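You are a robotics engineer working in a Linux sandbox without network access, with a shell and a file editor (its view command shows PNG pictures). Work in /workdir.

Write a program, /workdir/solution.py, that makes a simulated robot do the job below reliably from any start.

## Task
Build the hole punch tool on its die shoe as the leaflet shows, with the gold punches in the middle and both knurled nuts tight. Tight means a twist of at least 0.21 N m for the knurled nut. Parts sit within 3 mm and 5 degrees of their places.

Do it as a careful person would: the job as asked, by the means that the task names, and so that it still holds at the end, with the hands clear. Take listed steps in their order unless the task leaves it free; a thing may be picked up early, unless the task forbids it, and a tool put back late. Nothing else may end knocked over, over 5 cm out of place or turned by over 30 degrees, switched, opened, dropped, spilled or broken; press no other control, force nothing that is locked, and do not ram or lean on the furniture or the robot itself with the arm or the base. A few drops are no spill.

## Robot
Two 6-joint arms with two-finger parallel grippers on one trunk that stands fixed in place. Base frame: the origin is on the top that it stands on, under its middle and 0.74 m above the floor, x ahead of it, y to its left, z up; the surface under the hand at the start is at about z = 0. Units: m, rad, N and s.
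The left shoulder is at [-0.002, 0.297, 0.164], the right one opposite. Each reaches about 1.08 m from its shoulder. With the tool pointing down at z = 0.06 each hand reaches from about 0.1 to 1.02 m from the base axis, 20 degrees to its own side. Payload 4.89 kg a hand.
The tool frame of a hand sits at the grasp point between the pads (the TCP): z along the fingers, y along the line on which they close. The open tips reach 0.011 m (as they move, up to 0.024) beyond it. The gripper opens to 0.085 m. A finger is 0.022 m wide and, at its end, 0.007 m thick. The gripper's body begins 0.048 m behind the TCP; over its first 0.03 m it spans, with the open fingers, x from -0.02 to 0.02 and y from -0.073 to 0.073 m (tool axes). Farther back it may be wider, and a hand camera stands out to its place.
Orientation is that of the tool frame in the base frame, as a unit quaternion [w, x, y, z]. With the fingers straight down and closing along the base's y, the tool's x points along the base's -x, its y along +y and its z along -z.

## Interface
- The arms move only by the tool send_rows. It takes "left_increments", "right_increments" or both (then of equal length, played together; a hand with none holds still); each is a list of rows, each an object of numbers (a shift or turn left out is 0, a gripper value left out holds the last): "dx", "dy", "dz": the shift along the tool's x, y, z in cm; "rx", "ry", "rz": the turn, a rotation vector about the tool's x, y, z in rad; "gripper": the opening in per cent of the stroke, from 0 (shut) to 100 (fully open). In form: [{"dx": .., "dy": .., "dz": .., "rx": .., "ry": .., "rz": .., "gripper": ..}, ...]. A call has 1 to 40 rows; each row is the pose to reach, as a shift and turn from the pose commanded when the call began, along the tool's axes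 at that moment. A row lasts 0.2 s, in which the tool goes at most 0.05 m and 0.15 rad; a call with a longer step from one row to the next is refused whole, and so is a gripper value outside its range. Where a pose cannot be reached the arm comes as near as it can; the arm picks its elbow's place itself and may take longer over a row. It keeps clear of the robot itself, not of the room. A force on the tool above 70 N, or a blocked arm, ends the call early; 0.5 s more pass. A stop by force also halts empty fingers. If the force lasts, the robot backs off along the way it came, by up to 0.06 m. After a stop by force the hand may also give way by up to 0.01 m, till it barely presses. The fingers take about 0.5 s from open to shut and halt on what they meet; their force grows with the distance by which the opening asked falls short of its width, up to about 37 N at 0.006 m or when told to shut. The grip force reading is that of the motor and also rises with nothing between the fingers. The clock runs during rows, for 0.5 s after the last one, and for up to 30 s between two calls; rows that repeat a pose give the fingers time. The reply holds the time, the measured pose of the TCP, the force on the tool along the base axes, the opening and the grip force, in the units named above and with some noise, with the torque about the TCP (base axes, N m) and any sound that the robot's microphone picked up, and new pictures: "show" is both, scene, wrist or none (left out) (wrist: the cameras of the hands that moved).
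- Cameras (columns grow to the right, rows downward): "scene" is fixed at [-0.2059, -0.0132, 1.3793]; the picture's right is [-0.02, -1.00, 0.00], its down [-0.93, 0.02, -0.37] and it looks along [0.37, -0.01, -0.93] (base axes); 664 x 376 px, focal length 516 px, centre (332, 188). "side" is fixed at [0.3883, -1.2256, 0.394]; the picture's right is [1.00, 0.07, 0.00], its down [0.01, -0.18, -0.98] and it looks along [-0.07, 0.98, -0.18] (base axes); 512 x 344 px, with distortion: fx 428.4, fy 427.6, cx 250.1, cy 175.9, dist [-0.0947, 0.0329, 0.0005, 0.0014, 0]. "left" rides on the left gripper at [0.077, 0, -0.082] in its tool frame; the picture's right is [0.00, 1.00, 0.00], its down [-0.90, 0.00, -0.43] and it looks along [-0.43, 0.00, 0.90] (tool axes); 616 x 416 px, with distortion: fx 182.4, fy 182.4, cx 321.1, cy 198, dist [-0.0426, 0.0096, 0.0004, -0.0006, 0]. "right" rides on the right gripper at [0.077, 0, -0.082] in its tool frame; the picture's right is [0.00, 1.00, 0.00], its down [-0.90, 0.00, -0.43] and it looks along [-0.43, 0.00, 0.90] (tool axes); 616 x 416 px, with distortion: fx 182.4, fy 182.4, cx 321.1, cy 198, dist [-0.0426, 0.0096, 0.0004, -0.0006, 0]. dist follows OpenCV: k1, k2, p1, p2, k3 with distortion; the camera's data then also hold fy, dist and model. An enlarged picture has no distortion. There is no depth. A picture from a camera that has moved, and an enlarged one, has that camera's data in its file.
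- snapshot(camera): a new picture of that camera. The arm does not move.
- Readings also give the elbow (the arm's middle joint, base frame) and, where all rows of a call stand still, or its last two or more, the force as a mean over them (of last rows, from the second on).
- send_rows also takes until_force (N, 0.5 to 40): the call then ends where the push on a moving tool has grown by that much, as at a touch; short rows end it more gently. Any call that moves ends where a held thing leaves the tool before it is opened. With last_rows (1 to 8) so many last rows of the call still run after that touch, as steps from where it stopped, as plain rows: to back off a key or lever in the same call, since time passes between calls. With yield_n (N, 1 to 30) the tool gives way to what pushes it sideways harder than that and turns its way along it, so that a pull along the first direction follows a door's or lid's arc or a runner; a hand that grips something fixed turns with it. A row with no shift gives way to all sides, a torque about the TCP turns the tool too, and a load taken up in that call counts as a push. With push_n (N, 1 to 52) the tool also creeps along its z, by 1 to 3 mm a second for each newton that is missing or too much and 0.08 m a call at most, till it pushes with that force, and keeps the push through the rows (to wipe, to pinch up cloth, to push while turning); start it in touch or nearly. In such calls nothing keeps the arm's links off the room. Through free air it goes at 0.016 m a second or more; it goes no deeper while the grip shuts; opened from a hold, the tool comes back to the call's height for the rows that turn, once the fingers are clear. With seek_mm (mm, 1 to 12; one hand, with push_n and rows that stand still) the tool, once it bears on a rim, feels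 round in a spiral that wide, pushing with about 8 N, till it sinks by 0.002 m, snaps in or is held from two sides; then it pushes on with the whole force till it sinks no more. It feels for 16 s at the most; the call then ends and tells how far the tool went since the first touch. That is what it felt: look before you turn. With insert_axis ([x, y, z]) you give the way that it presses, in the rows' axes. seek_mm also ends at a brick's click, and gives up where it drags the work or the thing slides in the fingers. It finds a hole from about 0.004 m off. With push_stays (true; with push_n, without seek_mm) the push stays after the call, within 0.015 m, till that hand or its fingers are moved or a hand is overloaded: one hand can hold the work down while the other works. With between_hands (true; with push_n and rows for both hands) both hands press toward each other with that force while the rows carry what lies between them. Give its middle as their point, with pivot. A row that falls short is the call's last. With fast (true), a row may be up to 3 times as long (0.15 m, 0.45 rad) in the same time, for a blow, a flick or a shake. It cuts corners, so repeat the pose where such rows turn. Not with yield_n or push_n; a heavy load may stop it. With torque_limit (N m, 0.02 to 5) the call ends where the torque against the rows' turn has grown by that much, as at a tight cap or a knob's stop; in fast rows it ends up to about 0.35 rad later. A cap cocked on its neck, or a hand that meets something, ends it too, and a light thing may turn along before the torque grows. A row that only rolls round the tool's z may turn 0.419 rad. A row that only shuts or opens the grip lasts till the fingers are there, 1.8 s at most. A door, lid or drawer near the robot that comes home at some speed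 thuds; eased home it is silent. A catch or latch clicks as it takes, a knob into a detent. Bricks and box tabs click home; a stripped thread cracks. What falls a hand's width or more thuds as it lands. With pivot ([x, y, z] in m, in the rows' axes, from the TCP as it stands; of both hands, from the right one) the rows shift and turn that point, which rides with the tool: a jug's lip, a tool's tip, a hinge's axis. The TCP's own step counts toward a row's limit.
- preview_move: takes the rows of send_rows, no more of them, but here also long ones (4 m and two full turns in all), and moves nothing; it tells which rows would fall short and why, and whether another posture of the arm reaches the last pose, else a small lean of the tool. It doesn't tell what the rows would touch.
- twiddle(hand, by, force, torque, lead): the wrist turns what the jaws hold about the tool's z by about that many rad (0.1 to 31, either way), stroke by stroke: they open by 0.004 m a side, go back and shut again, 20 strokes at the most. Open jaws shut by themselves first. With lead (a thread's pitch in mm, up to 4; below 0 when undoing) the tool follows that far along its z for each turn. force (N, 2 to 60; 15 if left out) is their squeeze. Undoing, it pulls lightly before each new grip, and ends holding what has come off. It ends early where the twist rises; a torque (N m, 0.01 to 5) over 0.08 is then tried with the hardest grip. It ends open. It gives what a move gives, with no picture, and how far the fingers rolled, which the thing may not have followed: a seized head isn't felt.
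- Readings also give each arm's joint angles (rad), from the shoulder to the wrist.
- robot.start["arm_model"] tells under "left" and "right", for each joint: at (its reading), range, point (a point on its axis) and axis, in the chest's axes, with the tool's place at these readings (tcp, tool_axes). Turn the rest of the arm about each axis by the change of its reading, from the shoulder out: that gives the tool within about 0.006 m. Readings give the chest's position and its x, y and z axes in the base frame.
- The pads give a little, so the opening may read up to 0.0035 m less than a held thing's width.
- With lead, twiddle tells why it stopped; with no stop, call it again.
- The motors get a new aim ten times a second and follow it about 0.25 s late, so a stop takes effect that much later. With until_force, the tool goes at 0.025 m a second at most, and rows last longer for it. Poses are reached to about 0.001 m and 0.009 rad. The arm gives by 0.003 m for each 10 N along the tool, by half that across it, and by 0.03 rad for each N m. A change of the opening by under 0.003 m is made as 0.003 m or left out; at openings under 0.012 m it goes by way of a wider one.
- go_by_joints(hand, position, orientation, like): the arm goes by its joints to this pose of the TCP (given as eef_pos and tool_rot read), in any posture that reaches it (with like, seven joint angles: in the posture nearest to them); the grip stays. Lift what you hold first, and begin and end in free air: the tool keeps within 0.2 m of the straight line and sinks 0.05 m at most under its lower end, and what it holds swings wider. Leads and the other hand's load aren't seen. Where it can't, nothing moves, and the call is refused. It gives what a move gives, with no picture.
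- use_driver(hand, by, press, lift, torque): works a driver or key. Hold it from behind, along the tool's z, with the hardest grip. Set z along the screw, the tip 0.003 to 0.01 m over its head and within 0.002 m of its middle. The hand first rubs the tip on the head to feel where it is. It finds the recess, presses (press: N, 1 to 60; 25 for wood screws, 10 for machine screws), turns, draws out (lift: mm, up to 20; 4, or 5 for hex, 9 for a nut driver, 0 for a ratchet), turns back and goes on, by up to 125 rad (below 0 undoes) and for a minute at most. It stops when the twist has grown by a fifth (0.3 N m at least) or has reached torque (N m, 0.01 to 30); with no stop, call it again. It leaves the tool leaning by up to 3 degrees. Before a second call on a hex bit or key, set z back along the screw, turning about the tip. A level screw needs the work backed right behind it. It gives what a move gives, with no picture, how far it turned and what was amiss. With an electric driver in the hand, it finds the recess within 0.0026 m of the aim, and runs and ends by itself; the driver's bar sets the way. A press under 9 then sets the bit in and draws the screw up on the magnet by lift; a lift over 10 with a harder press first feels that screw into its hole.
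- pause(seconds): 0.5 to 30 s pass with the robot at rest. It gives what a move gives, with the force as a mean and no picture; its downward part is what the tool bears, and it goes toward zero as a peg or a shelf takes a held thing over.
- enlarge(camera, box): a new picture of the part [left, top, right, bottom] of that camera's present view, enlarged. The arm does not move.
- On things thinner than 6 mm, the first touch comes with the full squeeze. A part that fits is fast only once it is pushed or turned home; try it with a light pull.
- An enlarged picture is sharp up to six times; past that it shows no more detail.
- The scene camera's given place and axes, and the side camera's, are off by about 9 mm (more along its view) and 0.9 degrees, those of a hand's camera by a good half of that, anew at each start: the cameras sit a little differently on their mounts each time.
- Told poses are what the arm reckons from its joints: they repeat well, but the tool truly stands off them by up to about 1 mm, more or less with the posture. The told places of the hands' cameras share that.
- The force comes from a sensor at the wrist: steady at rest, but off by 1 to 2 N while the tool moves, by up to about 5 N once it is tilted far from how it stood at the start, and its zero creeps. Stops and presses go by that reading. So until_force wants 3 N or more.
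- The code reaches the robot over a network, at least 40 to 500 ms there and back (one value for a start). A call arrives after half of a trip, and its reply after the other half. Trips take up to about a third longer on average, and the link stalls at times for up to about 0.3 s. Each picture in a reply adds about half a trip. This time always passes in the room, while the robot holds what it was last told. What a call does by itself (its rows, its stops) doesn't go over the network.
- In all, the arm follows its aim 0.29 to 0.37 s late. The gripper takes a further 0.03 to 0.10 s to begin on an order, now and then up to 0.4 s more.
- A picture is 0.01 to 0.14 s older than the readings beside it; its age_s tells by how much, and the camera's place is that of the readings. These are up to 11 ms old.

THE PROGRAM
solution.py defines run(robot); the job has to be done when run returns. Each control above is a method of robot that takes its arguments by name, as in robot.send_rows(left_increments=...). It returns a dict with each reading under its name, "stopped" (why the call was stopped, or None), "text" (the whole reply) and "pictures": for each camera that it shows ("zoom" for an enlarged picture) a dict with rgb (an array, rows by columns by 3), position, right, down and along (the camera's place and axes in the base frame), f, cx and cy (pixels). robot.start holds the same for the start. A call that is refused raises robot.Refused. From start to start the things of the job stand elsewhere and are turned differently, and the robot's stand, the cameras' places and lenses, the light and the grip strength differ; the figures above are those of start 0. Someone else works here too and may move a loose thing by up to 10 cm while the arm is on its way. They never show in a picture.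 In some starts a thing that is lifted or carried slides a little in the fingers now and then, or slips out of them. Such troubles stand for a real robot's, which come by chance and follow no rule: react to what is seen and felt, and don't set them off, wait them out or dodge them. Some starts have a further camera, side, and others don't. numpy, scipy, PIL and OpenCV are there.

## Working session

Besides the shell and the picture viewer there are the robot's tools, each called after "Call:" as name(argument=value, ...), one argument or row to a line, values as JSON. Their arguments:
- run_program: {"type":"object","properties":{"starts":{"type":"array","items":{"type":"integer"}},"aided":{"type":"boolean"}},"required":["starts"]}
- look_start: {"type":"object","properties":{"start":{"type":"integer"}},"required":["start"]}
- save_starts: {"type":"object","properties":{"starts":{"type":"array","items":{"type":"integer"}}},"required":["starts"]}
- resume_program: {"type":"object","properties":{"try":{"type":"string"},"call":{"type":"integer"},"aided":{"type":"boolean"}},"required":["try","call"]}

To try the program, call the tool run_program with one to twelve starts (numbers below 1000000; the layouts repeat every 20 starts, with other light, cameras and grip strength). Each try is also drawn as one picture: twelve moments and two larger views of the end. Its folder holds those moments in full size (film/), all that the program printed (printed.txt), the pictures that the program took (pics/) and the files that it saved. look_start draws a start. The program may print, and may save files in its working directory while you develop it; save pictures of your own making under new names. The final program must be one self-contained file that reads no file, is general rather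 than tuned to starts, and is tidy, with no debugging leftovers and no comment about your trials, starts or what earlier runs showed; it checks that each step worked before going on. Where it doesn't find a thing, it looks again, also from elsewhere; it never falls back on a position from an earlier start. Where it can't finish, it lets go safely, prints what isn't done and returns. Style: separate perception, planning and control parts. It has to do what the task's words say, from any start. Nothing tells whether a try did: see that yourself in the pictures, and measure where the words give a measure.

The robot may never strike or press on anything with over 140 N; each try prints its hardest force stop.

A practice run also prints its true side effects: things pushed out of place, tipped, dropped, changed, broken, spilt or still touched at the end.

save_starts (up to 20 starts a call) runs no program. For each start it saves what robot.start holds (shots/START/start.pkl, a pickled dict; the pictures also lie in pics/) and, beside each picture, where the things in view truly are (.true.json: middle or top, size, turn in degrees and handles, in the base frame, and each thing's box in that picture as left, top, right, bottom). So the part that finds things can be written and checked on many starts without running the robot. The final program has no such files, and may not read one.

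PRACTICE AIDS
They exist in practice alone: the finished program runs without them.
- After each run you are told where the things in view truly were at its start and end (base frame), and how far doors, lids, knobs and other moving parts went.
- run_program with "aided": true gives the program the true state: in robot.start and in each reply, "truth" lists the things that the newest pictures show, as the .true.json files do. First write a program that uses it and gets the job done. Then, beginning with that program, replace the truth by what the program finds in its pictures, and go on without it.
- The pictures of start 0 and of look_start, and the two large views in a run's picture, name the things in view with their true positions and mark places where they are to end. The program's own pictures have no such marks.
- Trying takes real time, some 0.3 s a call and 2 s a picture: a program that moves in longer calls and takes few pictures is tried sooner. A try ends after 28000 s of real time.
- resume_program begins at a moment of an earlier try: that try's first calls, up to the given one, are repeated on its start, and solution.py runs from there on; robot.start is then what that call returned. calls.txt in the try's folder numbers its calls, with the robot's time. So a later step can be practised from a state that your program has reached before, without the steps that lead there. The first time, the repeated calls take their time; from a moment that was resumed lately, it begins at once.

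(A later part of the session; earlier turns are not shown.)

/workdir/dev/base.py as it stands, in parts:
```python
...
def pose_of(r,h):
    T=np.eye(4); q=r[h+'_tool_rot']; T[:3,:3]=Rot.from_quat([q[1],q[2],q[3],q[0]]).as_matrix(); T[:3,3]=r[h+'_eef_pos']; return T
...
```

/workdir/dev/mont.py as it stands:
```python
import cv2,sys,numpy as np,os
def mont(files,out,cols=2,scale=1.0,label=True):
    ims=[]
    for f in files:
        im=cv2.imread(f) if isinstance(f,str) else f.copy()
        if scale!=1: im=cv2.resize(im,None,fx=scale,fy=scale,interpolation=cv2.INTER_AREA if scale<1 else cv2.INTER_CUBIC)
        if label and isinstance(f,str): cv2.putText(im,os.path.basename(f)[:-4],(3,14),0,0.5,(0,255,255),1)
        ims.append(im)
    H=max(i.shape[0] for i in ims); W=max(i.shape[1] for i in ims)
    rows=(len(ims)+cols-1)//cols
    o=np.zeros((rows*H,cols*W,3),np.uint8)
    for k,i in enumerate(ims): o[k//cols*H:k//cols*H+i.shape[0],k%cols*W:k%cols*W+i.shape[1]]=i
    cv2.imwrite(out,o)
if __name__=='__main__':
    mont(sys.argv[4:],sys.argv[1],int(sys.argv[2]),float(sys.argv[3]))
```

```bash
cd /workdir; cat runs/004_start0/printed.txt; ls runs/004_start0/pics/*.png
```

```text
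left t 3.5 err mm [-0.3  0.4 -0.2] mrad [-2.8  0.  -2.8] None [0.688, 0.005, 0.0, 1.948, 1.955, 1.569, 2.262] [0.9, 0.2, 0.6]
dx 1 4.5 [0.3346, 0.0203, 0.2003] [0.001, 0.708, -0.706, 0.0] [0.688, 0.005, 0.0, 1.948, 1.953, 1.569, 2.26]
dx 1 5.5 [0.3346, 0.0193, 0.2002] [0.001, 0.708, -0.706, 0.0] [0.689, 0.009, 0.0, 1.946, 1.953, 1.569, 2.262]
dx 1 6.5 [0.3347, 0.0193, 0.2002] [0.001, 0.708, -0.706, 0.0] [0.689, 0.009, 0.0, 1.946, 1.953, 1.569, 2.262]
dx 1 7.5 [0.3347, 0.0193, 0.2002] [0.001, 0.708, -0.706, 0.0] [0.689, 0.009, 0.0, 1.946, 1.953, 1.569, 2.262]
dx 1 8.5 [0.3347, 0.0193, 0.2002] [0.001, 0.708, -0.706, 0.0] [0.689, 0.009, 0.0, 1.946, 1.953, 1.569, 2.262]
dx 1 9.5 [0.3347, 0.0193, 0.2002] [0.001, 0.708, -0.706, 0.0] [0.689, 0.009, 0.0, 1.946, 1.953, 1.569, 2.262]
dx 1 10.5 [0.3343, 0.0183, 0.2002] [0.001, 0.708, -0.706, 0.0] [0.691, 0.01, 0.0, 1.944, 1.953, 1.569, 2.264]
dx 1 11.5 [0.3343, 0.0183, 0.2002] [0.001, 0.708, -0.706, 0.0] [0.691, 0.01, 0.0, 1.944, 1.955, 1.569, 2.264]
dx -1 12.5 [0.3343, 0.0183, 0.2002] [0.001, 0.708, -0.706, 0.0] [0.691, 0.01, 0.0, 1.944, 1.955, 1.569, 2.264]
dx -1 13.5 [0.3343, 0.0183, 0.2002] [0.001, 0.708, -0.706, 0.0] [0.691, 0.01, 0.0, 1.944, 1.955, 1.569, 2.264]
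dx -1 14.5 [0.3346, 0.0194, 0.2] [0.001, 0.708, -0.706, 0.0] [0.689, 0.009, 0.0, 1.946, 1.955, 1.569, 2.262]
dx -1 15.5 [0.3345, 0.0193, 0.2] [0.001, 0.708, -0.706, 0.0] [0.689, 0.009, 0.0, 1.946, 1.955, 1.569, 2.262]
dx -1 16.5 [0.3345, 0.0193, 0.2] [0.001, 0.708, -0.706, 0.0] [0.689, 0.009, 0.0, 1.946, 1.955, 1.569, 2.262]
dx -1 17.5 [0.3345, 0.0193, 0.2] [0.001, 0.708, -0.706, 0.0] [0.689, 0.009, 0.0, 1.946, 1.955, 1.569, 2.262]
dx -1 18.5 [0.3345, 0.0193, 0.2] [0.001, 0.708, -0.706, 0.0] [0.689, 0.009, 0.0, 1.946, 1.955, 1.569, 2.262]
dx -1 19.5 [0.3345, 0.0204, 0.2] [0.001, 0.708, -0.706, 0.0] [0.688, 0.005, 0.0, 1.95, 1.955, 1.569, 2.26]
dy 1 20.5 [0.3345, 0.0204, 0.2] [0.001, 0.708, -0.706, 0.0] [0.688, 0.005, 0.0, 1.95, 1.955, 1.569, 2.26]
dy 1 21.5 [0.3344, 0.0204, 0.2] [0.001, 0.708, -0.706, 0.0] [0.688, 0.005, 0.0, 1.95, 1.955, 1.569, 2.26]
dy 1 22.5 [0.3344, 0.0204, 0.2] [0.001, 0.708, -0.706, 0.0] [0.688, 0.005, 0.0, 1.95, 1.955, 1.569, 2.26]
dy 1 23.5 [0.3345, 0.0204, 0.2] [0.001, 0.708, -0.706, 0.0] [0.688, 0.005, 0.0, 1.95, 1.955, 1.569, 2.26]
dy 1 24.5 [0.3337, 0.0205, 0.1998] [0.001, 0.708, -0.706, 0.0] [0.689, 0.005, 0.0, 1.95, 1.955, 1.569, 2.262]
dy 1 25.5 [0.3335, 0.0204, 0.1999] [0.001, 0.708, -0.706, 0.0] [0.689, 0.005, 0.0, 1.95, 1.955, 1.569, 2.262]
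dy 1 26.5 [0.3335, 0.0204, 0.1999] [0.001, 0.708, -0.706, 0.0] [0.689, 0.005, 0.0, 1.95, 1.955, 1.569, 2.262]
dy 1 27.5 [0.3335, 0.0204, 0.1999] [0.001, 0.708, -0.706, 0.0] [0.689, 0.005, 0.0, 1.95, 1.955, 1.569, 2.262]
dy -1 28.5 [0.3335, 0.0204, 0.1999] [0.001, 0.708, -0.706, 0.0] [0.689, 0.005, 0.0, 1.95, 1.955, 1.569, 2.262]
dy -1 29.4 [0.3335, 0.0204, 0.1999] [0.001, 0.708, -0.706, 0.0] [0.689, 0.005, 0.0, 1.95, 1.955, 1.569, 2.262]
dy -1 30.4 [0.3335, 0.0204, 0.1999] [0.001, 0.708, -0.706, 0.0] [0.689, 0.005, 0.0, 1.95, 1.955, 1.569, 2.262]
dy -1 31.4 [0.3335, 0.0204, 0.1999] [0.001, 0.708, -0.706, 0.0] [0.689, 0.005, 0.0, 1.95, 1.955, 1.569, 2.262]
dy -1 32.4 [0.3345, 0.0205, 0.2001] [0.001, 0.708, -0.706, 0.0] [0.688, 0.005, 0.0, 1.95, 1.955, 1.569, 2.26]
dy -1 33.4 [0.3345, 0.0204, 0.2001] [0.001, 0.708, -0.706, 0.0] [0.688, 0.005, 0.0, 1.95, 1.955, 1.569, 2.26]
dy -1 34.4 [0.3345, 0.0204, 0.2001] [0.001, 0.708, -0.706, 0.0] [0.688, 0.005, 0.0, 1.95, 1.955, 1.569, 2.26]
dy -1 35.4 [0.3345, 0.0204, 0.2001] [0.001, 0.708, -0.706, 0.0] [0.688, 0.005, 0.0, 1.95, 1.955, 1.569, 2.26]
dz 1 36.4 [0.3345, 0.0204, 0.2001] [0.001, 0.708, -0.706, 0.0] [0.688, 0.005, 0.0, 1.95, 1.955, 1.569, 2.26]
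dz 1 37.4 [0.3345, 0.0204, 0.2001] [0.001, 0.708, -0.706, 0.0] [0.688, 0.005, 0.0, 1.95, 1.955, 1.569, 2.26]
dz 1 38.4 [0.3345, 0.0204, 0.2001] [0.001, 0.708, -0.706, 0.0] [0.688, 0.005, 0.0, 1.95, 1.955, 1.569, 2.26]
dz 1 39.4 [0.3345, 0.0203, 0.1989] [0.001, 0.708, -0.706, 0.0] [0.688, 0.007, 0.0, 1.951, 1.958, 1.569, 2.26]
dz 1 40.4 [0.3344, 0.0203, 0.1989] [0.001, 0.708, -0.706, 0.0] [0.688, 0.007, 0.0, 1.951, 1.957, 1.569, 2.26]
dz 1 41.4 [0.3344, 0.0203, 0.1989] [0.001, 0.708, -0.706, 0.0] [0.688, 0.007, 0.0, 1.951, 1.957, 1.569, 2.26]
dz 1 42.4 [0.3344, 0.0203, 0.1989] [0.001, 0.708, -0.706, 0.0] [0.688, 0.007, 0.0, 1.951, 1.957, 1.569, 2.26]
dz 1 43.4 [0.3344, 0.0203, 0.1989] [0.001, 0.708, -0.706, 0.0] [0.688, 0.007, 0.0, 1.951, 1.957, 1.569, 2.26]
dz -1 44.4 [0.3344, 0.0203, 0.1989] [0.001, 0.708, -0.706, 0.0] [0.688, 0.007, 0.0, 1.951, 1.957, 1.569, 2.26]
dz -1 45.4 [0.3344, 0.0203, 0.1989] [0.001, 0.708, -0.706, 0.0] [0.688, 0.007, 0.0, 1.951, 1.957, 1.569, 2.26]
dz -1 46.4 [0.3344, 0.0203, 0.1989] [0.001, 0.708, -0.706, 0.0] [0.688, 0.007, 0.0, 1.951, 1.957, 1.569, 2.26]
dz -1 47.4 [0.3344, 0.0203, 0.1989] [0.001, 0.708, -0.706, 0.0] [0.688, 0.007, 0.0, 1.951, 1.957, 1.569, 2.26]
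dz -1 48.4 [0.3345, 0.0203, 0.1989] [0.001, 0.708, -0.706, 0.0] [0.688, 0.007, 0.0, 1.951, 1.957, 1.569, 2.26]
dz -1 49.4 [0.3343, 0.0204, 0.2] [0.001, 0.708, -0.706, 0.0] [0.688, 0.005, 0.0, 1.95, 1.955, 1.569, 2.26]
dz -1 50.4 [0.3343, 0.0203, 0.1999] [0.001, 0.708, -0.706, 0.0] [0.688, 0.007, 0.0, 1.95, 1.955, 1.569, 2.26]
dz -1 51.4 [0.3343, 0.0203, 0.1999] [0.001, 0.708, -0.706, 0.0] [0.688, 0.007, 0.0, 1.95, 1.955, 1.569, 2.26]
52.6 [0.3343, 0.0203, 0.1999] [0.001, 0.708, -0.706, 0.0] [0.688, 0.007, 0.0, 1.95, 1.955, 1.569, 2.26] [-0.2, 0.1, 0.1] [-0.01, -0.02, 0.0]
53.8 [0.3343, 0.0203, 0.1999] [0.001, 0.708, -0.706, 0.0] [0.688, 0.007, 0.0, 1.95, 1.955, 1.569, 2.26] [-0.3, 0.1, 0.2] [-0.01, -0.03, -0.01]
55.0 [0.3343, 0.0203, 0.2] [0.001, 0.708, -0.706, 0.0] [0.688, 0.007, 0.0, 1.95, 1.955, 1.569, 2.26] [-0.2, 0.2, 0.4] [-0.01, -0.02, 0.01]
left t 58.6 err mm [-0.5 -0.2 -0.8] mrad [-0.9  0.8  3.9] None [0.534, 0.267, 0.0, 1.737, 1.613, 1.351, 0.487] [0.7, -0.6, -0.2]
left t 60.6 err mm [0.3 0.1 0.1] mrad [ 2.  0. -6.] None [0.714, 0.031, 0.0, 2.047, 2.079, 1.571, 0.719] [0.3, -0.2, -0.3]
left t 62.7 err mm [-0.1  0.5  0.8] mrad [-0.6  1.   6.3] None [0.99, 0.003, 0.0, 2.297, 2.562, 1.946, 0.934] [0.2, 0.5, 0.6]
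left t 66.2 err mm [ 0.4 -0.  -0.3] mrad [ 1.1  2.6 -1.1] None [0.726, 0.065, 0.0, 2.011, 2.075, 1.569, 1.529] [-0.4, 0.0, -0.2]
left t 68.7 err mm [-0.3  0.1  0.2] mrad [ 2.8 -0.   2. ] None [0.731, 0.086, 0.0, 1.937, 2.023, 1.573, 2.3] [-0.3, 0.4, 0.2]
left t 70.8 err mm [ 0.9  0.3 -0.5] mrad [ 2.5 -3.1  2.7] None [0.403, -0.176, 0.0, 2.307, 2.316, 1.166, 2.009] [-0.3, 0.7, 0.1]
left t 72.7 err mm [-0.3 -0.3 -0. ] mrad [-5.   1.2 -1.9] None [0.75, -0.147, 0.0, 2.332, 2.566, 1.599, 2.353] [0.0, 1.6, 0.6]
left t 77.7 err mm [-0.5  0.4  0.2] mrad [-5.2 -2.1 -2.6] None [0.686, 0.014, 0.0, 2.065, 2.082, 1.576, -0.112] [0.3, 0.3, 0.3]
left t 80.2 err mm [-0.4 -0.6 -0.2] mrad [ 1.4 -4.2  0.8] None [0.642, -0.021, 0.0, 2.046, 2.026, 1.566, -0.929] [0.4, -0.2, -0.7]
left t 82.3 err mm [-0.6 -0.5  1. ] mrad [-0.8  4.1 -3.7] None [0.876, 0.314, 0.0, 1.632, 1.592, 1.852, -0.641] [1.0, -0.6, -0.2]
left t 84.2 err mm [ 0.4  0.7 -0.9] mrad [ 2.6 -0.6  3.8] None [0.648, 0.304, 0.0, 1.621, 1.539, 1.574, -0.888] [0.8, -1.6, 0.2]
left t 87.9 err mm [0.  0.1 0.4] mrad [ 0.4 -3.5 -2. ] None [0.534, 0.19, 0.0, 1.566, 1.37, 1.351, 0.492] [1.0, -1.2, -0.7]
left t 90.7 err mm [ 0.1 -0.4  0.3] mrad [0. 0. 0.] None [-0.047, -0.504, 0.0, 2.189, 1.684, 1.571, -0.047] [0.5, -0.2, -0.2]
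right t 93.9 err mm [0.3 0.  0.4] mrad [2.  4.7 0.4] None [0.593, 0.332, 0.0, 1.655, 1.604, 1.326, 0.545] [-0.2, -1.2, -0.5]
right t 96.0 err mm [-0.4 -0.2 -0.4] mrad [ 0. -2. -2.] None [0.775, 0.112, 0.0, 1.957, 2.07, 1.573, 0.773] [0.2, 0.2, 0.1]
right t 98.7 err mm [ 0.3 -0.2 -0. ] mrad [-1.8 -0.8  0.7] None [0.747, 0.093, 0.0, 1.981, 2.073, 1.569, -0.052] [-0.4, 0.9, -0.2]
right t 101.2 err mm [-0.1  0.3  0.3] mrad [ 1.4 -4.2  2. ] None [0.712, 0.059, 0.0, 1.965, 2.028, 1.569, -0.855] [-0.2, 0.1, 0.2]
right t 103.3 err mm [-0.   0.3 -0.2] mrad [ 3.4  2.8 -1.5] None [0.918, 0.394, 0.0, 1.513, 1.543, 1.84, -0.604] [-1.0, -0.3, 0.9]
right t 105.1 err mm [0.1 0.4 0.1] mrad [-0.1 -0.6  4.8] None [0.998, 0.154, 0.0, 1.909, 2.025, 1.953, -0.597] [0.0, 0.5, 0.9]
right t 110.2 err mm [-0.4 -0.2 -0.3] mrad [ 4.5  0.3 -0.7] None [0.785, 0.145, 0.0, 1.916, 2.056, 1.571, 1.585] [0.0, 0.0, -0.2]
right t 112.7 err mm [0.3 0.6 0.1] mrad [ 4.2 -4.2 -2. ] None [0.787, 0.168, 0.0, 1.84, 2.004, 1.571, 2.356] [-1.0, 0.1, 0.2]
right t 114.8 err mm [ 0.7 -1.   0.1] mrad [-6.3  1.4 -5. ] None [0.501, -0.091, 0.0, 2.253, 2.393, 1.185, 2.112] [-0.1, 1.2, -0.5]
right t 116.6 err mm [-0.9  0.6  0.4] mrad [-1.7  6.3  2.3] None [0.522, 0.169, 0.0, 1.861, 1.883, 1.211, 2.032] [-0.6, 0.1, -1.1]
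right t 120.3 err mm [-0.5  0.5 -0.3] mrad [ 3.3  2.8 -5.4] None [0.593, 0.265, 0.0, 1.475, 1.358, 1.328, 0.541] [0.1, -0.6, -1.2]
runs/004_start0/pics/000_left.png
runs/004_start0/pics/000_right.png
runs/004_start0/pics/000_scene.png
runs/004_start0/pics/000_side.png
runs/004_start0/pics/064_zoom.png
runs/004_start0/pics/066_zoom.png
runs/004_start0/pics/068_zoom.png
runs/004_start0/pics/069_zoom.png
runs/004_start0/pics/070_zoom.png
runs/004_start0/pics/073_zoom.png
runs/004_start0/pics/075_zoom.png
runs/004_start0/pics/077_zoom.png
runs/004_start0/pics/080_zoom.png
runs/004_start0/pics/083_zoom.png
runs/004_start0/pics/085_zoom.png
runs/004_start0/pics/087_zoom.png
runs/004_start0/pics/090_zoom.png
runs/004_start0/pics/092_zoom.png
runs/004_start0/pics/096_zoom.png
runs/004_start0/pics/099_zoom.png
runs/004_start0/pics/101_zoom.png
runs/004_start0/pics/104_zoom.png
runs/004_start0/pics/106_zoom.png
runs/004_start0/pics/108_zoom.png
runs/004_start0/pics/111_zoom.png
runs/004_start0/pics/113_zoom.png
runs/004_start0/pics/115_zoom.png
runs/004_start0/pics/118_zoom.png
runs/004_start0/pics/120_zoom.png
runs/004_start0/pics/121_zoom.png
runs/004_start0/pics/122_zoom.png
```

```bash
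cd /workdir; P=runs/004_start0/pics; python3 dev/mont.py pics/a.png 2 1 $P/068_zoom.png $P/069_zoom.png $P/070_zoom.png $P/075_zoom.png $P/121_zoom.png $P/122_zoom.png;  python3 dev/mont.py pics/b.png 3 0.7 $P/064_zoom.png $P/066_zoom.png $P/073_zoom.png $P/077_zoom.png $P/080_zoom.png $P/083_zoom.png $P/085_zoom.png $P/087_zoom.png $P/092_zoom.png $P/096_zoom.png $P/104_zoom.png $P/108_zoom.png
```

```text
(no output)
```

View /workdir/pics/a.png

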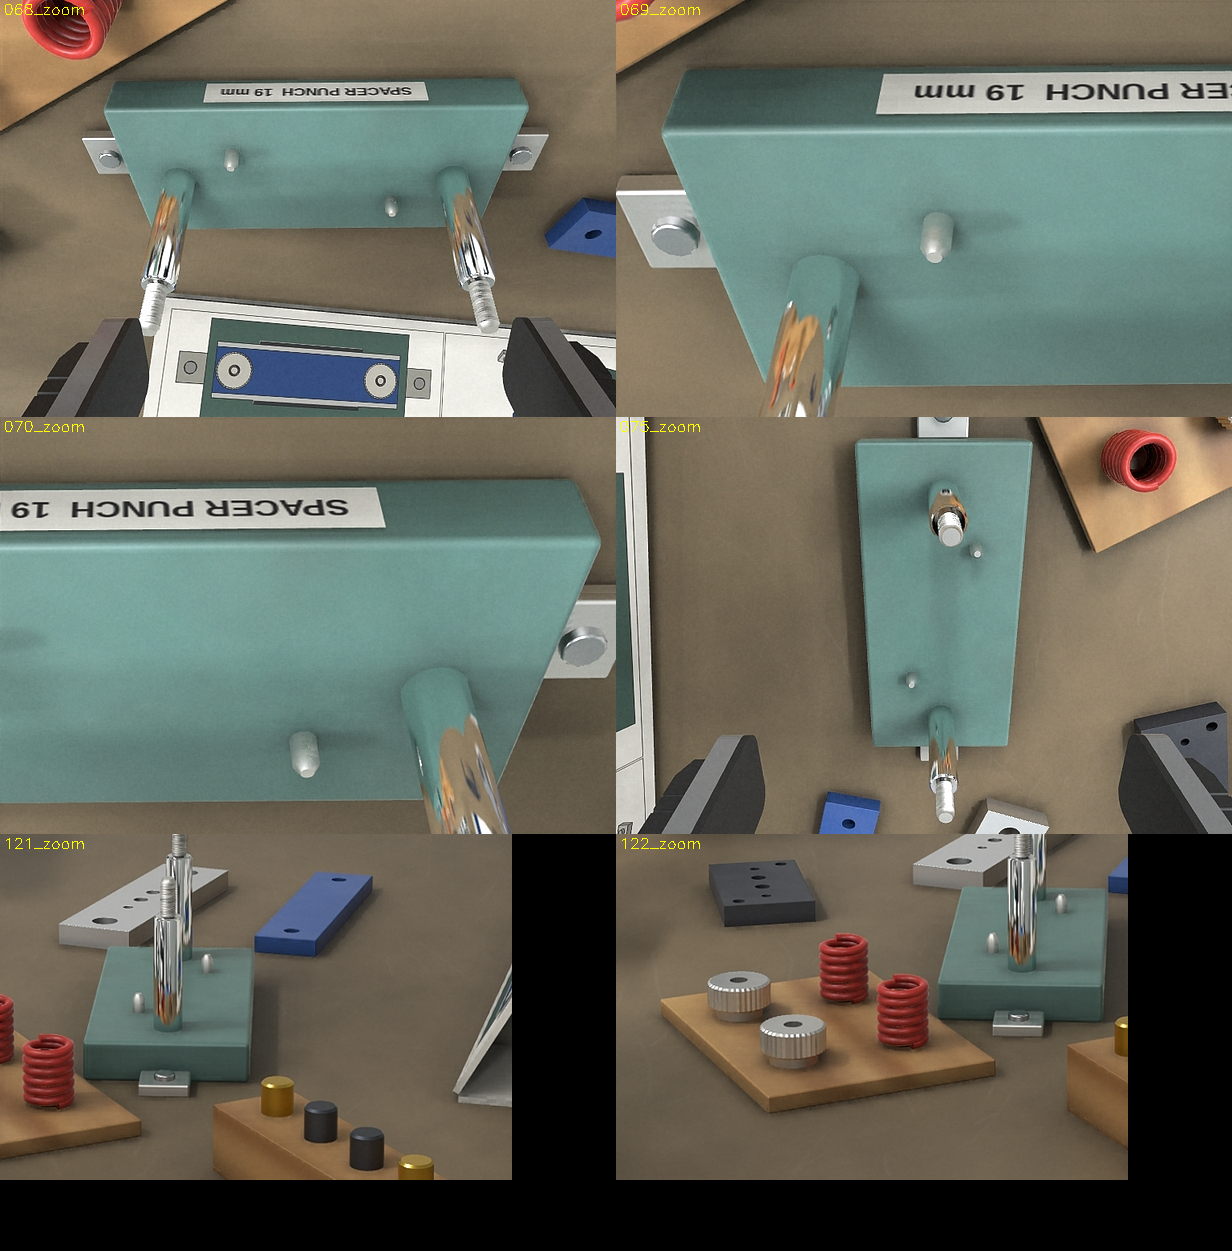

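View /workdir/pics/b.png

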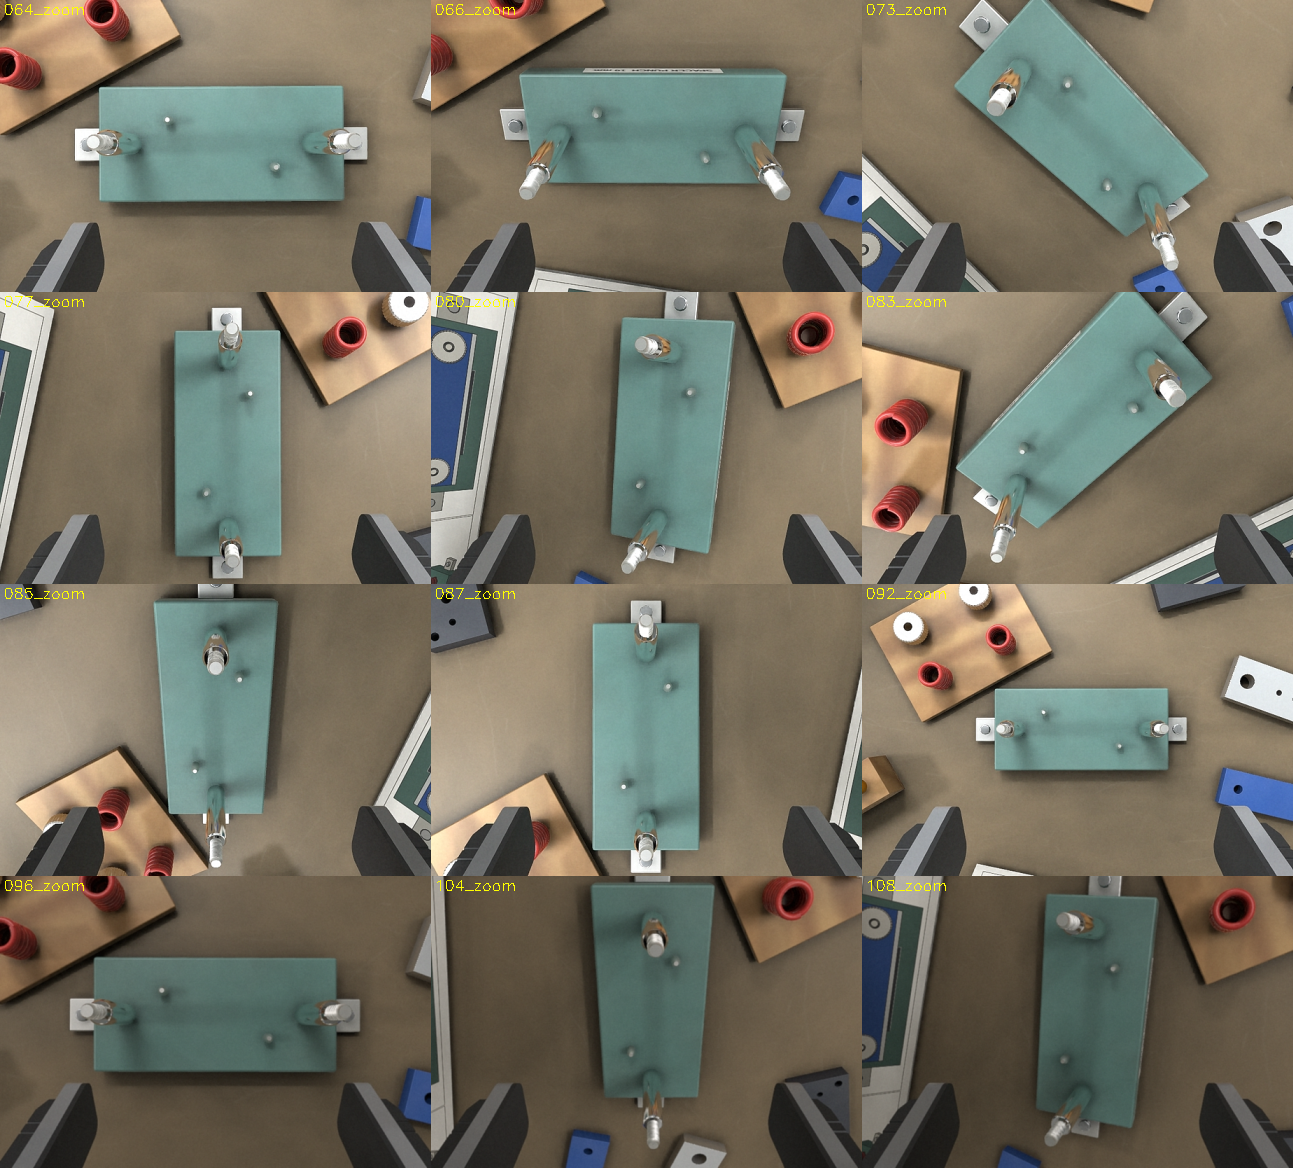

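```bash
cd /workdir; python3 - <<'EOF'
import pickle,sys,numpy as np,cv2
sys.path.insert(0,'dev')
from base import *
from mont import mont
ims=[]
for s in range(20):
    st=pickle.load(open(f'shots/{s}/start.pkl','rb'))
    for h in ('left','right'):
        p=st['pictures'][h]; T=pose_of(st,h)
        C=np.eye(4); C[:3,:3]=np.c_[p['right'],p['down'],p['along']]; C[:3,3]=p['position']
        M=np.linalg.inv(T)@C
        print(s,h,p['rgb'].shape,p['f'],p['cx'],p['cy'],p.get('dist'),M[:3,3].round(4),M[:3,2].round(3),M[:3,0].round(3))
    p=st['pictures']['scene']; print('     scene',p['rgb'].shape,p['f'],p['position'],p.get('dist'))
    ims.append(st['pictures']['left']['rgb'][:,:,::-1].copy())
mont(ims,'pics/a.png',4,0.55)
EOF
```

```text
0 left (416, 616, 3) 182.4 321.1 198.0 [-0.0426  0.0096  0.0004 -0.0006  0.    ] [ 0.0744  0.0006 -0.0813] [-0.431 -0.001  0.902] [-0.002  1.     0.   ]
0 right (416, 616, 3) 182.4 321.1 198.0 [-0.0426  0.0096  0.0004 -0.0006  0.    ] [ 0.0764 -0.0002 -0.0816] [-0.431 -0.     0.902] [-0.001  1.    -0.   ]
     scene (376, 664, 3) 516.5 [-0.2059 -0.0132  1.3793] None
1 left (416, 616, 3) 182.4 321.1 198.0 [-0.0426  0.0096  0.0004 -0.0006  0.    ] [ 0.076   0.0015 -0.0813] [-0.43   0.     0.903] [-0.     1.    -0.001]
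1 right (416, 616, 3) 182.4 321.1 198.0 [-0.0426  0.0096  0.0004 -0.0006  0.    ] [ 0.0769 -0.0002 -0.0815] [-0.43   0.002  0.903] [ 0.001  1.    -0.002]
     scene (376, 664, 3) 383.9 [ 0.0328 -0.059   1.1348] None
2 left (416, 616, 3) 182.4 321.1 198.0 [-0.0426  0.0096  0.0004 -0.0006  0.    ] [ 0.0783  0.0004 -0.081 ] [-0.432 -0.001  0.902] [-0.     1.     0.001]
2 right (416, 616, 3) 182.4 321.1 198.0 [-0.0426  0.0096  0.0004 -0.0006  0.    ] [ 0.0768  0.0003 -0.0813] [-0.431 -0.002  0.902] [-0.001  1.     0.001]
     scene (376, 664, 3) 376.3 [0.0149 0.1073 1.0733] None
3 left (416, 616, 3) 182.4 321.1 198.0 [-0.0426  0.0096  0.0004 -0.0006  0.    ] [ 0.0774  0.0014 -0.0811] [-0.432  0.001  0.902] [ 0.     1.    -0.001]
3 right (416, 616, 3) 182.4 321.1 198.0 [-0.0426  0.0096  0.0004 -0.0006  0.    ] [ 0.0766  0.0001 -0.0813] [-0.431  0.     0.902] [-0.001  1.    -0.001]
     scene (376, 664, 3) 375.6 [-0.0285 -0.0057  1.001 ] None
4 left (416, 616, 3) 182.4 321.1 198.0 [-0.0426  0.0096  0.0004 -0.0006  0.    ] [ 0.0783  0.0019 -0.0814] [-0.43  -0.001  0.903] [0.    1.    0.001]
4 right (416, 616, 3) 182.4 321.1 198.0 [-0.0426  0.0096  0.0004 -0.0006  0.    ] [ 0.0771  0.0001 -0.0815] [-0.43   0.001  0.903] [0.002 1.    0.   ]
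     scene (376, 664, 3) 228.7 [-0.0949  0.0044  0.8297] None
5 left (416, 616, 3) 182.4 321.1 198.0 [-0.0426  0.0096  0.0004 -0.0006  0.    ] [ 0.0749 -0.0003 -0.0813] [-0.43   0.     0.903] [0. 1. 0.]
5 right (416, 616, 3) 182.4 321.1 198.0 [-0.0426  0.0096  0.0004 -0.0006  0.    ] [ 0.0766  0.     -0.0813] [-0.43  -0.     0.903] [-0.  1.  0.]
     scene (376, 664, 3) 411.9 [-0.0403  0.0459  1.033 ] None
6 left (416, 616, 3) 182.4 321.1 198.0 [-0.0426  0.0096  0.0004 -0.0006  0.    ] [ 0.0753 -0.0004 -0.0813] [-0.43   0.     0.903] [-0.001  1.    -0.001]
6 right (416, 616, 3) 182.4 321.1 198.0 [-0.0426  0.0096  0.0004 -0.0006  0.    ] [ 0.077  -0.0001 -0.0816] [-0.43   0.001  0.903] [-0.001  1.    -0.001]
     scene (376, 664, 3) 377.3 [ 0.0142 -0.0622  1.1786] None
7 left (416, 616, 3) 182.4 321.1 198.0 [-0.0426  0.0096  0.0004 -0.0006  0.    ] [ 0.0772  0.0016 -0.0814] [-0.43   0.001  0.903] [ 0.001  1.    -0.   ]
7 right (416, 616, 3) 182.4 321.1 198.0 [-0.0426  0.0096  0.0004 -0.0006  0.    ] [ 0.0768 -0.0001 -0.0815] [-0.43   0.002  0.903] [ 0.002  1.    -0.002]
     scene (376, 664, 3) 239.5 [-0.0934 -0.0061  0.831 ] None
8 left (416, 616, 3) 182.4 321.1 198.0 [-0.0426  0.0096  0.0004 -0.0006  0.    ] [ 0.079  -0.0002 -0.081 ] [-0.432  0.001  0.902] [ 0.001  1.    -0.001]
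8 right (416, 616, 3) 182.4 321.1 198.0 [-0.0426  0.0096  0.0004 -0.0006  0.    ] [ 0.0761  0.0001 -0.079 ] [-0.431  0.002  0.902] [ 0.001  1.    -0.001]
     scene (376, 664, 3) 385.7 [-0.0093  0.0283  1.0832] None
9 left (416, 616, 3) 182.4 321.1 198.0 [-0.0426  0.0096  0.0004 -0.0006  0.    ] [ 0.0776  0.0012 -0.0814] [-0.431 -0.001  0.902] [-0.001  1.     0.001]
9 right (416, 616, 3) 182.4 321.1 198.0 [-0.0426  0.0096  0.0004 -0.0006  0.    ] [ 0.077   0.0001 -0.0814] [-0.43  -0.001  0.903] [-0.002  1.     0.   ]
     scene (376, 664, 3) 338.9 [-0.0163  0.0105  1.1266] None
10 left (416, 616, 3) 182.4 321.1 198.0 [-0.0426  0.0096  0.0004 -0.0006  0.    ] [ 0.0782  0.002  -0.0811] [-0.431  0.     0.902] [-0.     1.    -0.001]
10 right (416, 616, 3) 182.4 321.1 198.0 [-0.0426  0.0096  0.0004 -0.0006  0.    ] [ 0.0768  0.0004 -0.081 ] [-0.43   0.     0.903] [0. 1. 0.]
     scene (376, 664, 3) 388.8 [-0.0858  0.0185  1.0904] None
11 left (416, 616, 3) 182.4 321.1 198.0 [-0.0426  0.0096  0.0004 -0.0006  0.    ] [ 0.0774  0.0014 -0.0813] [-0.432 -0.     0.902] [0.    1.    0.001]
11 right (416, 616, 3) 182.4 321.1 198.0 [-0.0426  0.0096  0.0004 -0.0006  0.    ] [ 0.0766  0.0004 -0.0816] [-0.43   0.     0.903] [ 0.  1. -0.]
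     scene (376, 664, 3) 429.3 [ 0.085  -0.2213  0.9559] None
12 left (416, 616, 3) 182.4 321.1 198.0 [-0.0426  0.0096  0.0004 -0.0006  0.    ] [ 0.0777 -0.0014 -0.0811] [-0.431 -0.001  0.902] [0.001 1.    0.001]
12 right (416, 616, 3) 182.4 321.1 198.0 [-0.0426  0.0096  0.0004 -0.0006  0.    ] [ 0.0773  0.0001 -0.0813] [-0.43  -0.001  0.903] [0.    1.    0.001]
     scene (376, 664, 3) 356.3 [-0.0592 -0.0946  0.9778] None
13 left (416, 616, 3) 182.4 321.1 198.0 [-0.0426  0.0096  0.0004 -0.0006  0.    ] [ 0.079  -0.0001 -0.081 ] [-0.43  -0.002  0.903] [-0.     1.     0.002]
13 right (416, 616, 3) 182.4 321.1 198.0 [-0.0426  0.0096  0.0004 -0.0006  0.    ] [ 0.0771 -0.0001 -0.0813] [-0.429 -0.     0.903] [-0.001  1.    -0.   ]
     scene (376, 664, 3) 321.6 [ 0.0694 -0.0249  1.0558] None
14 left (416, 616, 3) 182.4 321.1 198.0 [-0.0426  0.0096  0.0004 -0.0006  0.    ] [ 0.0754 -0.0016 -0.0815] [-0.43   0.001  0.903] [ 0.001  1.    -0.001]
14 right (416, 616, 3) 182.4 321.1 198.0 [-0.0426  0.0096  0.0004 -0.0006  0.    ] [ 0.0768 -0.0002 -0.081 ] [-0.431  0.002  0.902] [ 0.002  1.    -0.001]
     scene (376, 664, 3) 450.7 [ 0.0066 -0.1288  1.0243] None
15 left (416, 616, 3) 182.4 321.1 198.0 [-0.0426  0.0096  0.0004 -0.0006  0.    ] [ 0.0762  0.0017 -0.0813] [-0.431 -0.     0.902] [-0.  1.  0.]
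15 right (416, 616, 3) 182.4 321.1 198.0 [-0.0426  0.0096  0.0004 -0.0006  0.    ] [ 0.0767 -0.0001 -0.0815] [-0.43   0.     0.903] [ 0.  1. -0.]
     scene (376, 664, 3) 349.4 [-0.0166  0.1537  1.0826] None
16 left (416, 616, 3) 182.4 321.1 198.0 [-0.0426  0.0096  0.0004 -0.0006  0.    ] [ 0.0787  0.0004 -0.0813] [-0.428  0.002  0.904] [-0.     1.    -0.002]
16 right (416, 616, 3) 182.4 321.1 198.0 [-0.0426  0.0096  0.0004 -0.0006  0.    ] [ 0.0774 -0.0001 -0.0814] [-0.429  0.003  0.903] [-0.     1.    -0.003]
     scene (376, 664, 3) 352.4 [-0.0328  0.0882  1.065 ] None
17 left (416, 616, 3) 182.4 321.1 198.0 [-0.0426  0.0096  0.0004 -0.0006  0.    ] [ 0.0781  0.0015 -0.0815] [-0.429 -0.001  0.903] [-0.001  1.     0.001]
17 right (416, 616, 3) 182.4 321.1 198.0 [-0.0426  0.0096  0.0004 -0.0006  0.    ] [ 0.077   0.0001 -0.0811] [-0.43  -0.001  0.903] [-0.002  1.     0.   ]
     scene (376, 664, 3) 516.5 [-0.0518 -0.2007  1.3591] None
18 left (416, 616, 3) 182.4 321.1 198.0 [-0.0426  0.0096  0.0004 -0.0006  0.    ] [ 0.0753  0.001  -0.0812] [-0.429 -0.     0.903] [0. 1. 0.]
18 right (416, 616, 3) 182.4 321.1 198.0 [-0.0426  0.0096  0.0004 -0.0006  0.    ] [ 0.0767  0.0001 -0.0815] [-0.43  -0.     0.903] [-0.  1.  0.]
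     scene (376, 664, 3) 429.3 [ 0.2231 -0.1438  1.1611] None
19 left (416, 616, 3) 182.4 321.1 198.0 [-0.0426  0.0096  0.0004 -0.0006  0.    ] [ 0.0788 -0.0011 -0.0811] [-0.432  0.     0.902] [ 0.  1. -0.]
19 right (416, 616, 3) 182.4 321.1 198.0 [-0.0426  0.0096  0.0004 -0.0006  0.    ] [ 0.077   0.0001 -0.0811] [-0.431  0.001  0.902] [ 0.001  1.    -0.001]
     scene (376, 664, 3) 516.4 [ 0.0356 -0.224   1.069 ] None
```

View /workdir/pics/a.png

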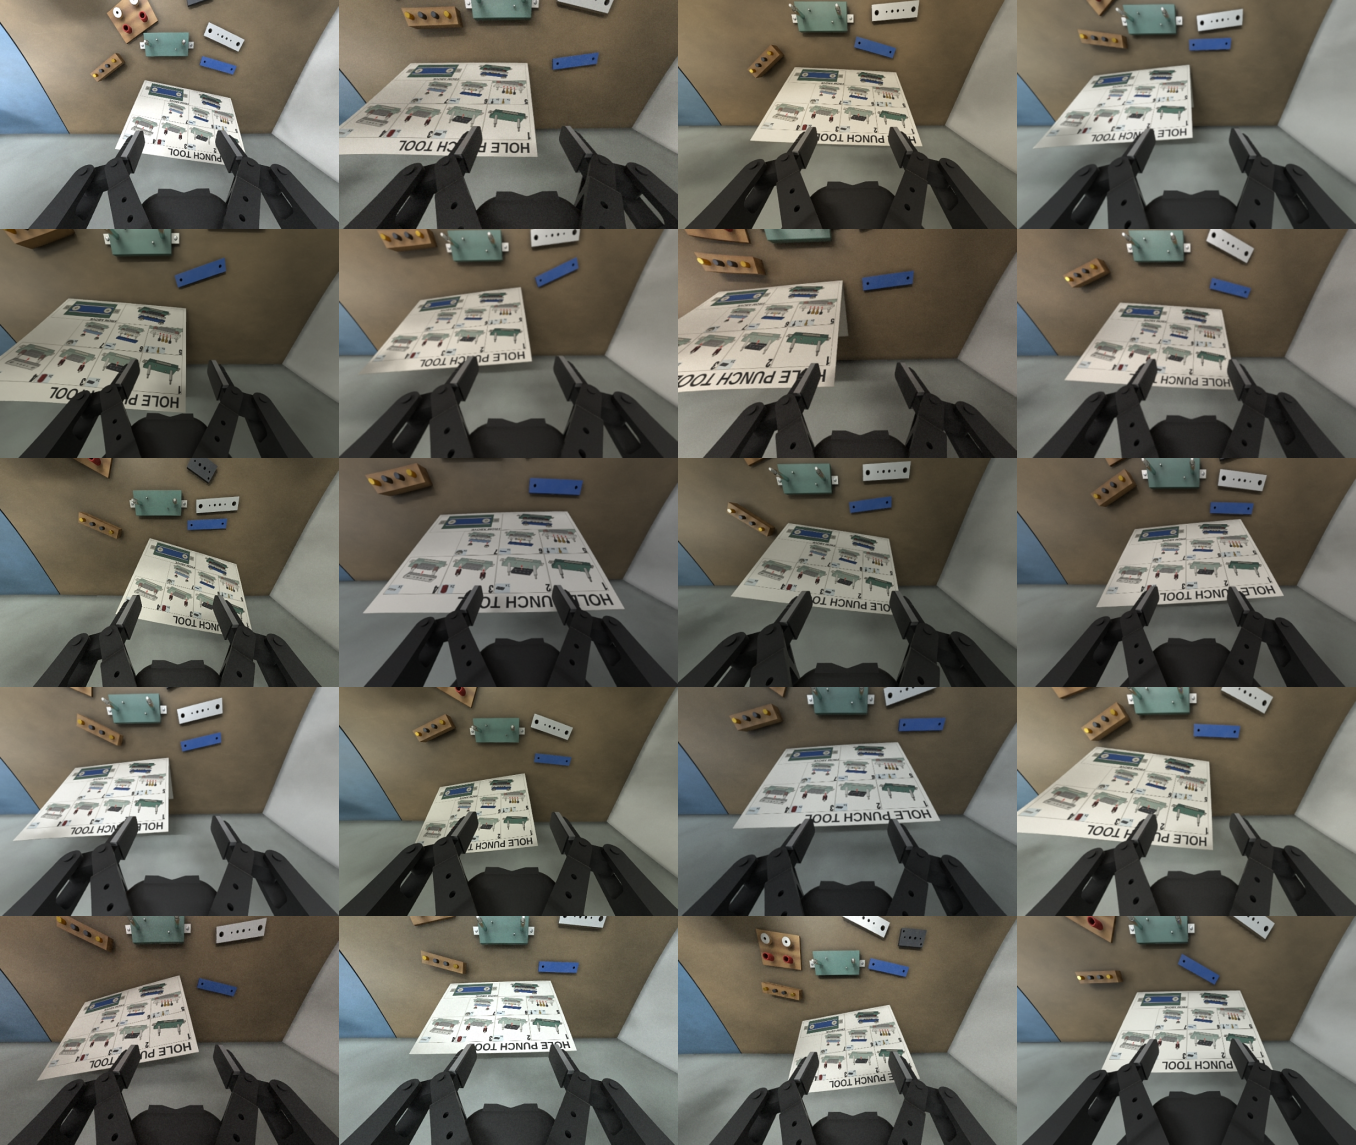

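```bash
cd /workdir; cat > dev/cal0.py <<'EOF'
import pickle,sys,numpy as np,cv2
sys.path.insert(0,'dev')
from base import *
from mont import mont
from scipy.optimize import least_squares
np.set_printoptions(suppress=True,linewidth=160,precision=4)
log=pickle.load(open('runs/004_start0/log.pkl','rb'))
def se3(v):
    T=np.eye(4); T[:3,:3]=Rot.from_rotvec(v[3:]).as_matrix(); T[:3,3]=v[:3]; return T
V=[]
for r in log:
    p=r['pictures']['zoom']
    C=np.eye(4); C[:3,:3]=Rot.from_matrix(np.c_[p['right'],p['down'],p['along']]).as_matrix(); C[:3,3]=p['position']
    im=p['rgb'].astype(np.float32)
    V.append(dict(h=r['hand'],C=C,f=p['f'],c=np.array([p['cx'],p['cy']]),im=im,T=pose_of(r['last'],r['hand'])))
M=np.array([np.linalg.inv(v['T'])@v['C'] for v in V]); print(M.mean(0), M.std(0))
print([k for k in log[0] if k not in('last',)])
def proj(v,C,P):
    Q=(P-C[:3,3])@C[:3,:3]; return Q[:,:2]/Q[:,2:]*v['f']+v['c']
def sil(eye,L,W,H,rad):
    P=[];Tn=[]
    for n,t,a,b in (((1,0,0),(0,1,0),L/2,W/2),((-1,0,0),(0,1,0),L/2,W/2),((0,1,0),(1,0,0),W/2,L/2),((0,-1,0),(1,0,0),W/2,L/2)):
        n=np.array(n,float);t=np.array(t,float)
        s=np.linspace(-0.92,0.92,60 if b>a else 30)*b
        if b<a: s=s[abs(s)>0.016]
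        z=rad if eye@n>a else H-rad
        c=n*(a-rad)+[0,0,z]
        m=np.cross(c-eye,t); m/=np.linalg.norm(m); m*=np.sign(m@n)
        P.append(c+m*rad+s[:,None]*t); Tn.append(np.tile(np.cross(m,(c-eye)/np.linalg.norm(c-eye))*0+m,(len(s),1)))
        Tn[-1]=np.stack([np.tile(t,(len(s),1)),Tn[-1]],1)
    return np.vstack(P),np.vstack(Tn)
def search(v,uv,n,R):
    s=np.arange(-R-2,R+2.01,0.5)
    g=v['g']; t=n[:,::-1]*[1,-1]
    prof=0
    for k in (-1,0,1):
        xy=(uv[:,None]+s[None,:,None]*n[:,None]+k*t[:,None]).astype(np.float32)
        prof=prof+cv2.remap(g,xy[...,0],xy[...,1],cv2.INTER_LINEAR,borderMode=cv2.BORDER_REPLICATE)/3
    d=prof[:,:-4]-prof[:,4:]; ss=s[2:-2]
    i=d[:,1:-1].argmax(1)+1; r=np.arange(len(i))
    a,b,c=d[r,i-1],d[r,i],d[r,i+1]
    off=ss[i]+0.5*np.clip(0.5*(a-c)/np.minimum(a-2*b+c,-1e-6),-1,1)
    ok=(b>6)&(uv[:,0]>3)&(uv[:,0]<612)&(uv[:,1]>3)&(uv[:,1]<413)
    return off,ok
for v in V:
    v['g']=cv2.GaussianBlur(v['im'][...,1]+0.4*v['im'][...,2]-1.3*v['im'][...,0],(0,0),0.7)
def shoeT(x): return se3([x[0],x[1],x[3] if len(x)>3 else 0,0,0,x[2]])
for h in ('left','right'):
  vs=[v for v in V if v['h']==h and v['f']<600]
  x=np.r_[0.337,0.02,-np.pi/2,0,np.zeros(6),0.164,0.076,0.02,0.001]
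  def pts(x,v,eyeC=None):
      S=shoeT(x[:4]); C=v['C']@se3(x[4:10]); eye=(np.linalg.inv(S)@C)[:3,3]
      P,Tn=sil(eye,*x[10:14]); P=P@S[:3,:3].T+S[:3,3]; Tn=Tn@S[:3,:3].T
      return P,Tn,C
  for R in (25,20,10,5,3,3):
    obs=[]
    for v in vs:
        P,Tn,C=pts(x,v); uv=proj(v,C,P); t=proj(v,C,P+1e-4*Tn[:,0])-uv; t/=np.linalg.norm(t,axis=1)[:,None]
        n=t[:,::-1]*[1,-1]; n*=np.sign(((proj(v,C,P+1e-4*Tn[:,1])-uv)*n).sum(1))[:,None]
        off,ok=search(v,uv,n,R); obs.append((uv+n*off[:,None],n,ok))
    def res(y):
        o=[]
        for v,(q,n,ok) in zip(vs,obs):
            P,Tn,C=pts(y,v); o.append(((proj(v,C,P)-q)*n).sum(1)[ok])
        return o
    pri=np.r_[np.zeros(3),1e5,np.zeros(6),[0,0,0,1e5] if R<8 else [1e5]*4]; x0=x.copy()
    x=least_squares(lambda y:np.r_[np.concatenate(res(y)),(y-x0)*pri],x,loss='soft_l1',f_scale=R/6,x_scale=1e-3).x
    print(h,R,x*1000)
  print([ (round(float(np.median(np.abs(r))),2),len(r)) for r in res(x)])
  # per view free 3-dof shift to see pose errors
  ims=[]
  for v,(q,n,ok) in zip(vs,obs):
      def r1(d):
          y=x.copy(); y[:4]+=d; P,Tn,C=pts(y,v); return ((proj(v,C,P)-q)*n).sum(1)[ok]
      s=least_squares(r1,np.zeros(4),loss='soft_l1',f_scale=0.5,x_scale=1e-3)
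      print('   dx dy dyaw dz',(s.x*1000).round(2),np.median(abs(s.fun)).round(2))
  pickle.dump(x,open(f'dev/x_{h}.pkl','wb'))
EOF
time python3 dev/cal0.py
```

```text
[[-0.0011 -0.9024 -0.4309  0.0762]
 [ 1.     -0.0013  0.0002  0.0001]
 [-0.0007 -0.4309  0.9024 -0.0813]
 [ 0.      0.      0.      1.    ]] [[0.0009 0.0004 0.0009 0.001 ]
 [0.     0.0007 0.0013 0.0012]
 [0.0012 0.0009 0.0004 0.0004]
 [0.     0.     0.     0.    ]]
['stopped', 'text', '2.74 times; it has an f, cx and cy of its own', 'pictures', 'hand']
left 25 [  332.8569    20.4235 -1579.5079     0.0404    -4.2916    -4.1893     6.2995    -2.6182     1.6899    10.8125   163.9939    76.0489    20.0152     0.998 ]
left 20 [  332.863     20.4356 -1573.2064     0.0987    -4.1417    -4.0841     6.4961    -2.3954     1.1763     5.0989   163.991     76.0826    20.0313     0.996 ]
left 10 [  332.8718    20.4349 -1572.57       0.4428    -3.8887    -3.3687     6.212     -0.3826     0.0805     4.001    163.9889    76.2342    20.0377     0.9973]Traceback (most recent call last):
  File "/workdir/dev/cal0.py", line 67, in <module>
    x=least_squares(lambda y:np.r_[np.concatenate(res(y)),(y-x0)*pri],x,loss='soft_l1',f_scale=R/6,x_scale=1e-3).x
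      ~~~~~~~~~~~~~^^^^^^^^^^^^^^^^^^^^^^^^^^^^^^^^^^^^^^^^^^^^^^^^^^^^^^^^^^^^^^^^^^^^^^^^^^^^^^^^^^^^^^^^^^^^^
    return func(*args, **kwargs)
    result = trf(vector_fun.fun, vector_fun.jac, x0, f0, J0, lb, ub, ftol, xtol,
                 gtol, max_nfev, x_scale, loss_function, tr_solver,
                 tr_options.copy(), verbose, callback=callback_wrapped)
    return trf_no_bounds(
        fun, jac, x0, f0, J0, ftol, xtol, gtol, max_nfev, x_scale,
        loss_function, tr_solver, tr_options, verbose, callback=callback)
    f_new = fun(x_new)
    self._update_fun()
    ~~~~~~~~~~~~~~~~^^
    self.f = self.fun_wrapped(xp_copy(self.x))
             ~~~~~~~~~~~~~~~~^^^^^^^^^^^^^^^^^
    return np.atleast_1d(self.fun(x))
                         ~~~~~~~~^^^
    return self.f(x, *self.args, **self.kwargs)
           ~~~~~~^^^^^^^^^^^^^^^^^^^^^^^^^^^^^^
  File "/workdir/dev/cal0.py", line 67, in <lambda>
    x=least_squares(lambda y:np.r_[np.concatenate(res(y)),(y-x0)*pri],x,loss='soft_l1',f_scale=R/6,x_scale=1e-3).x
                                                  ~~~^^^
  File "/workdir/dev/cal0.py", line 64, in res
    P,Tn,C=pts(y,v); o.append(((proj(v,C,P)-q)*n).sum(1)[ok])
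                                ~~~~~~~~~~~^~
ValueError: operands could not be broadcast together with shapes (156,2) (152,2) 

real	0m2.426s
user	0m4.187s
sys	0m0.143s
```

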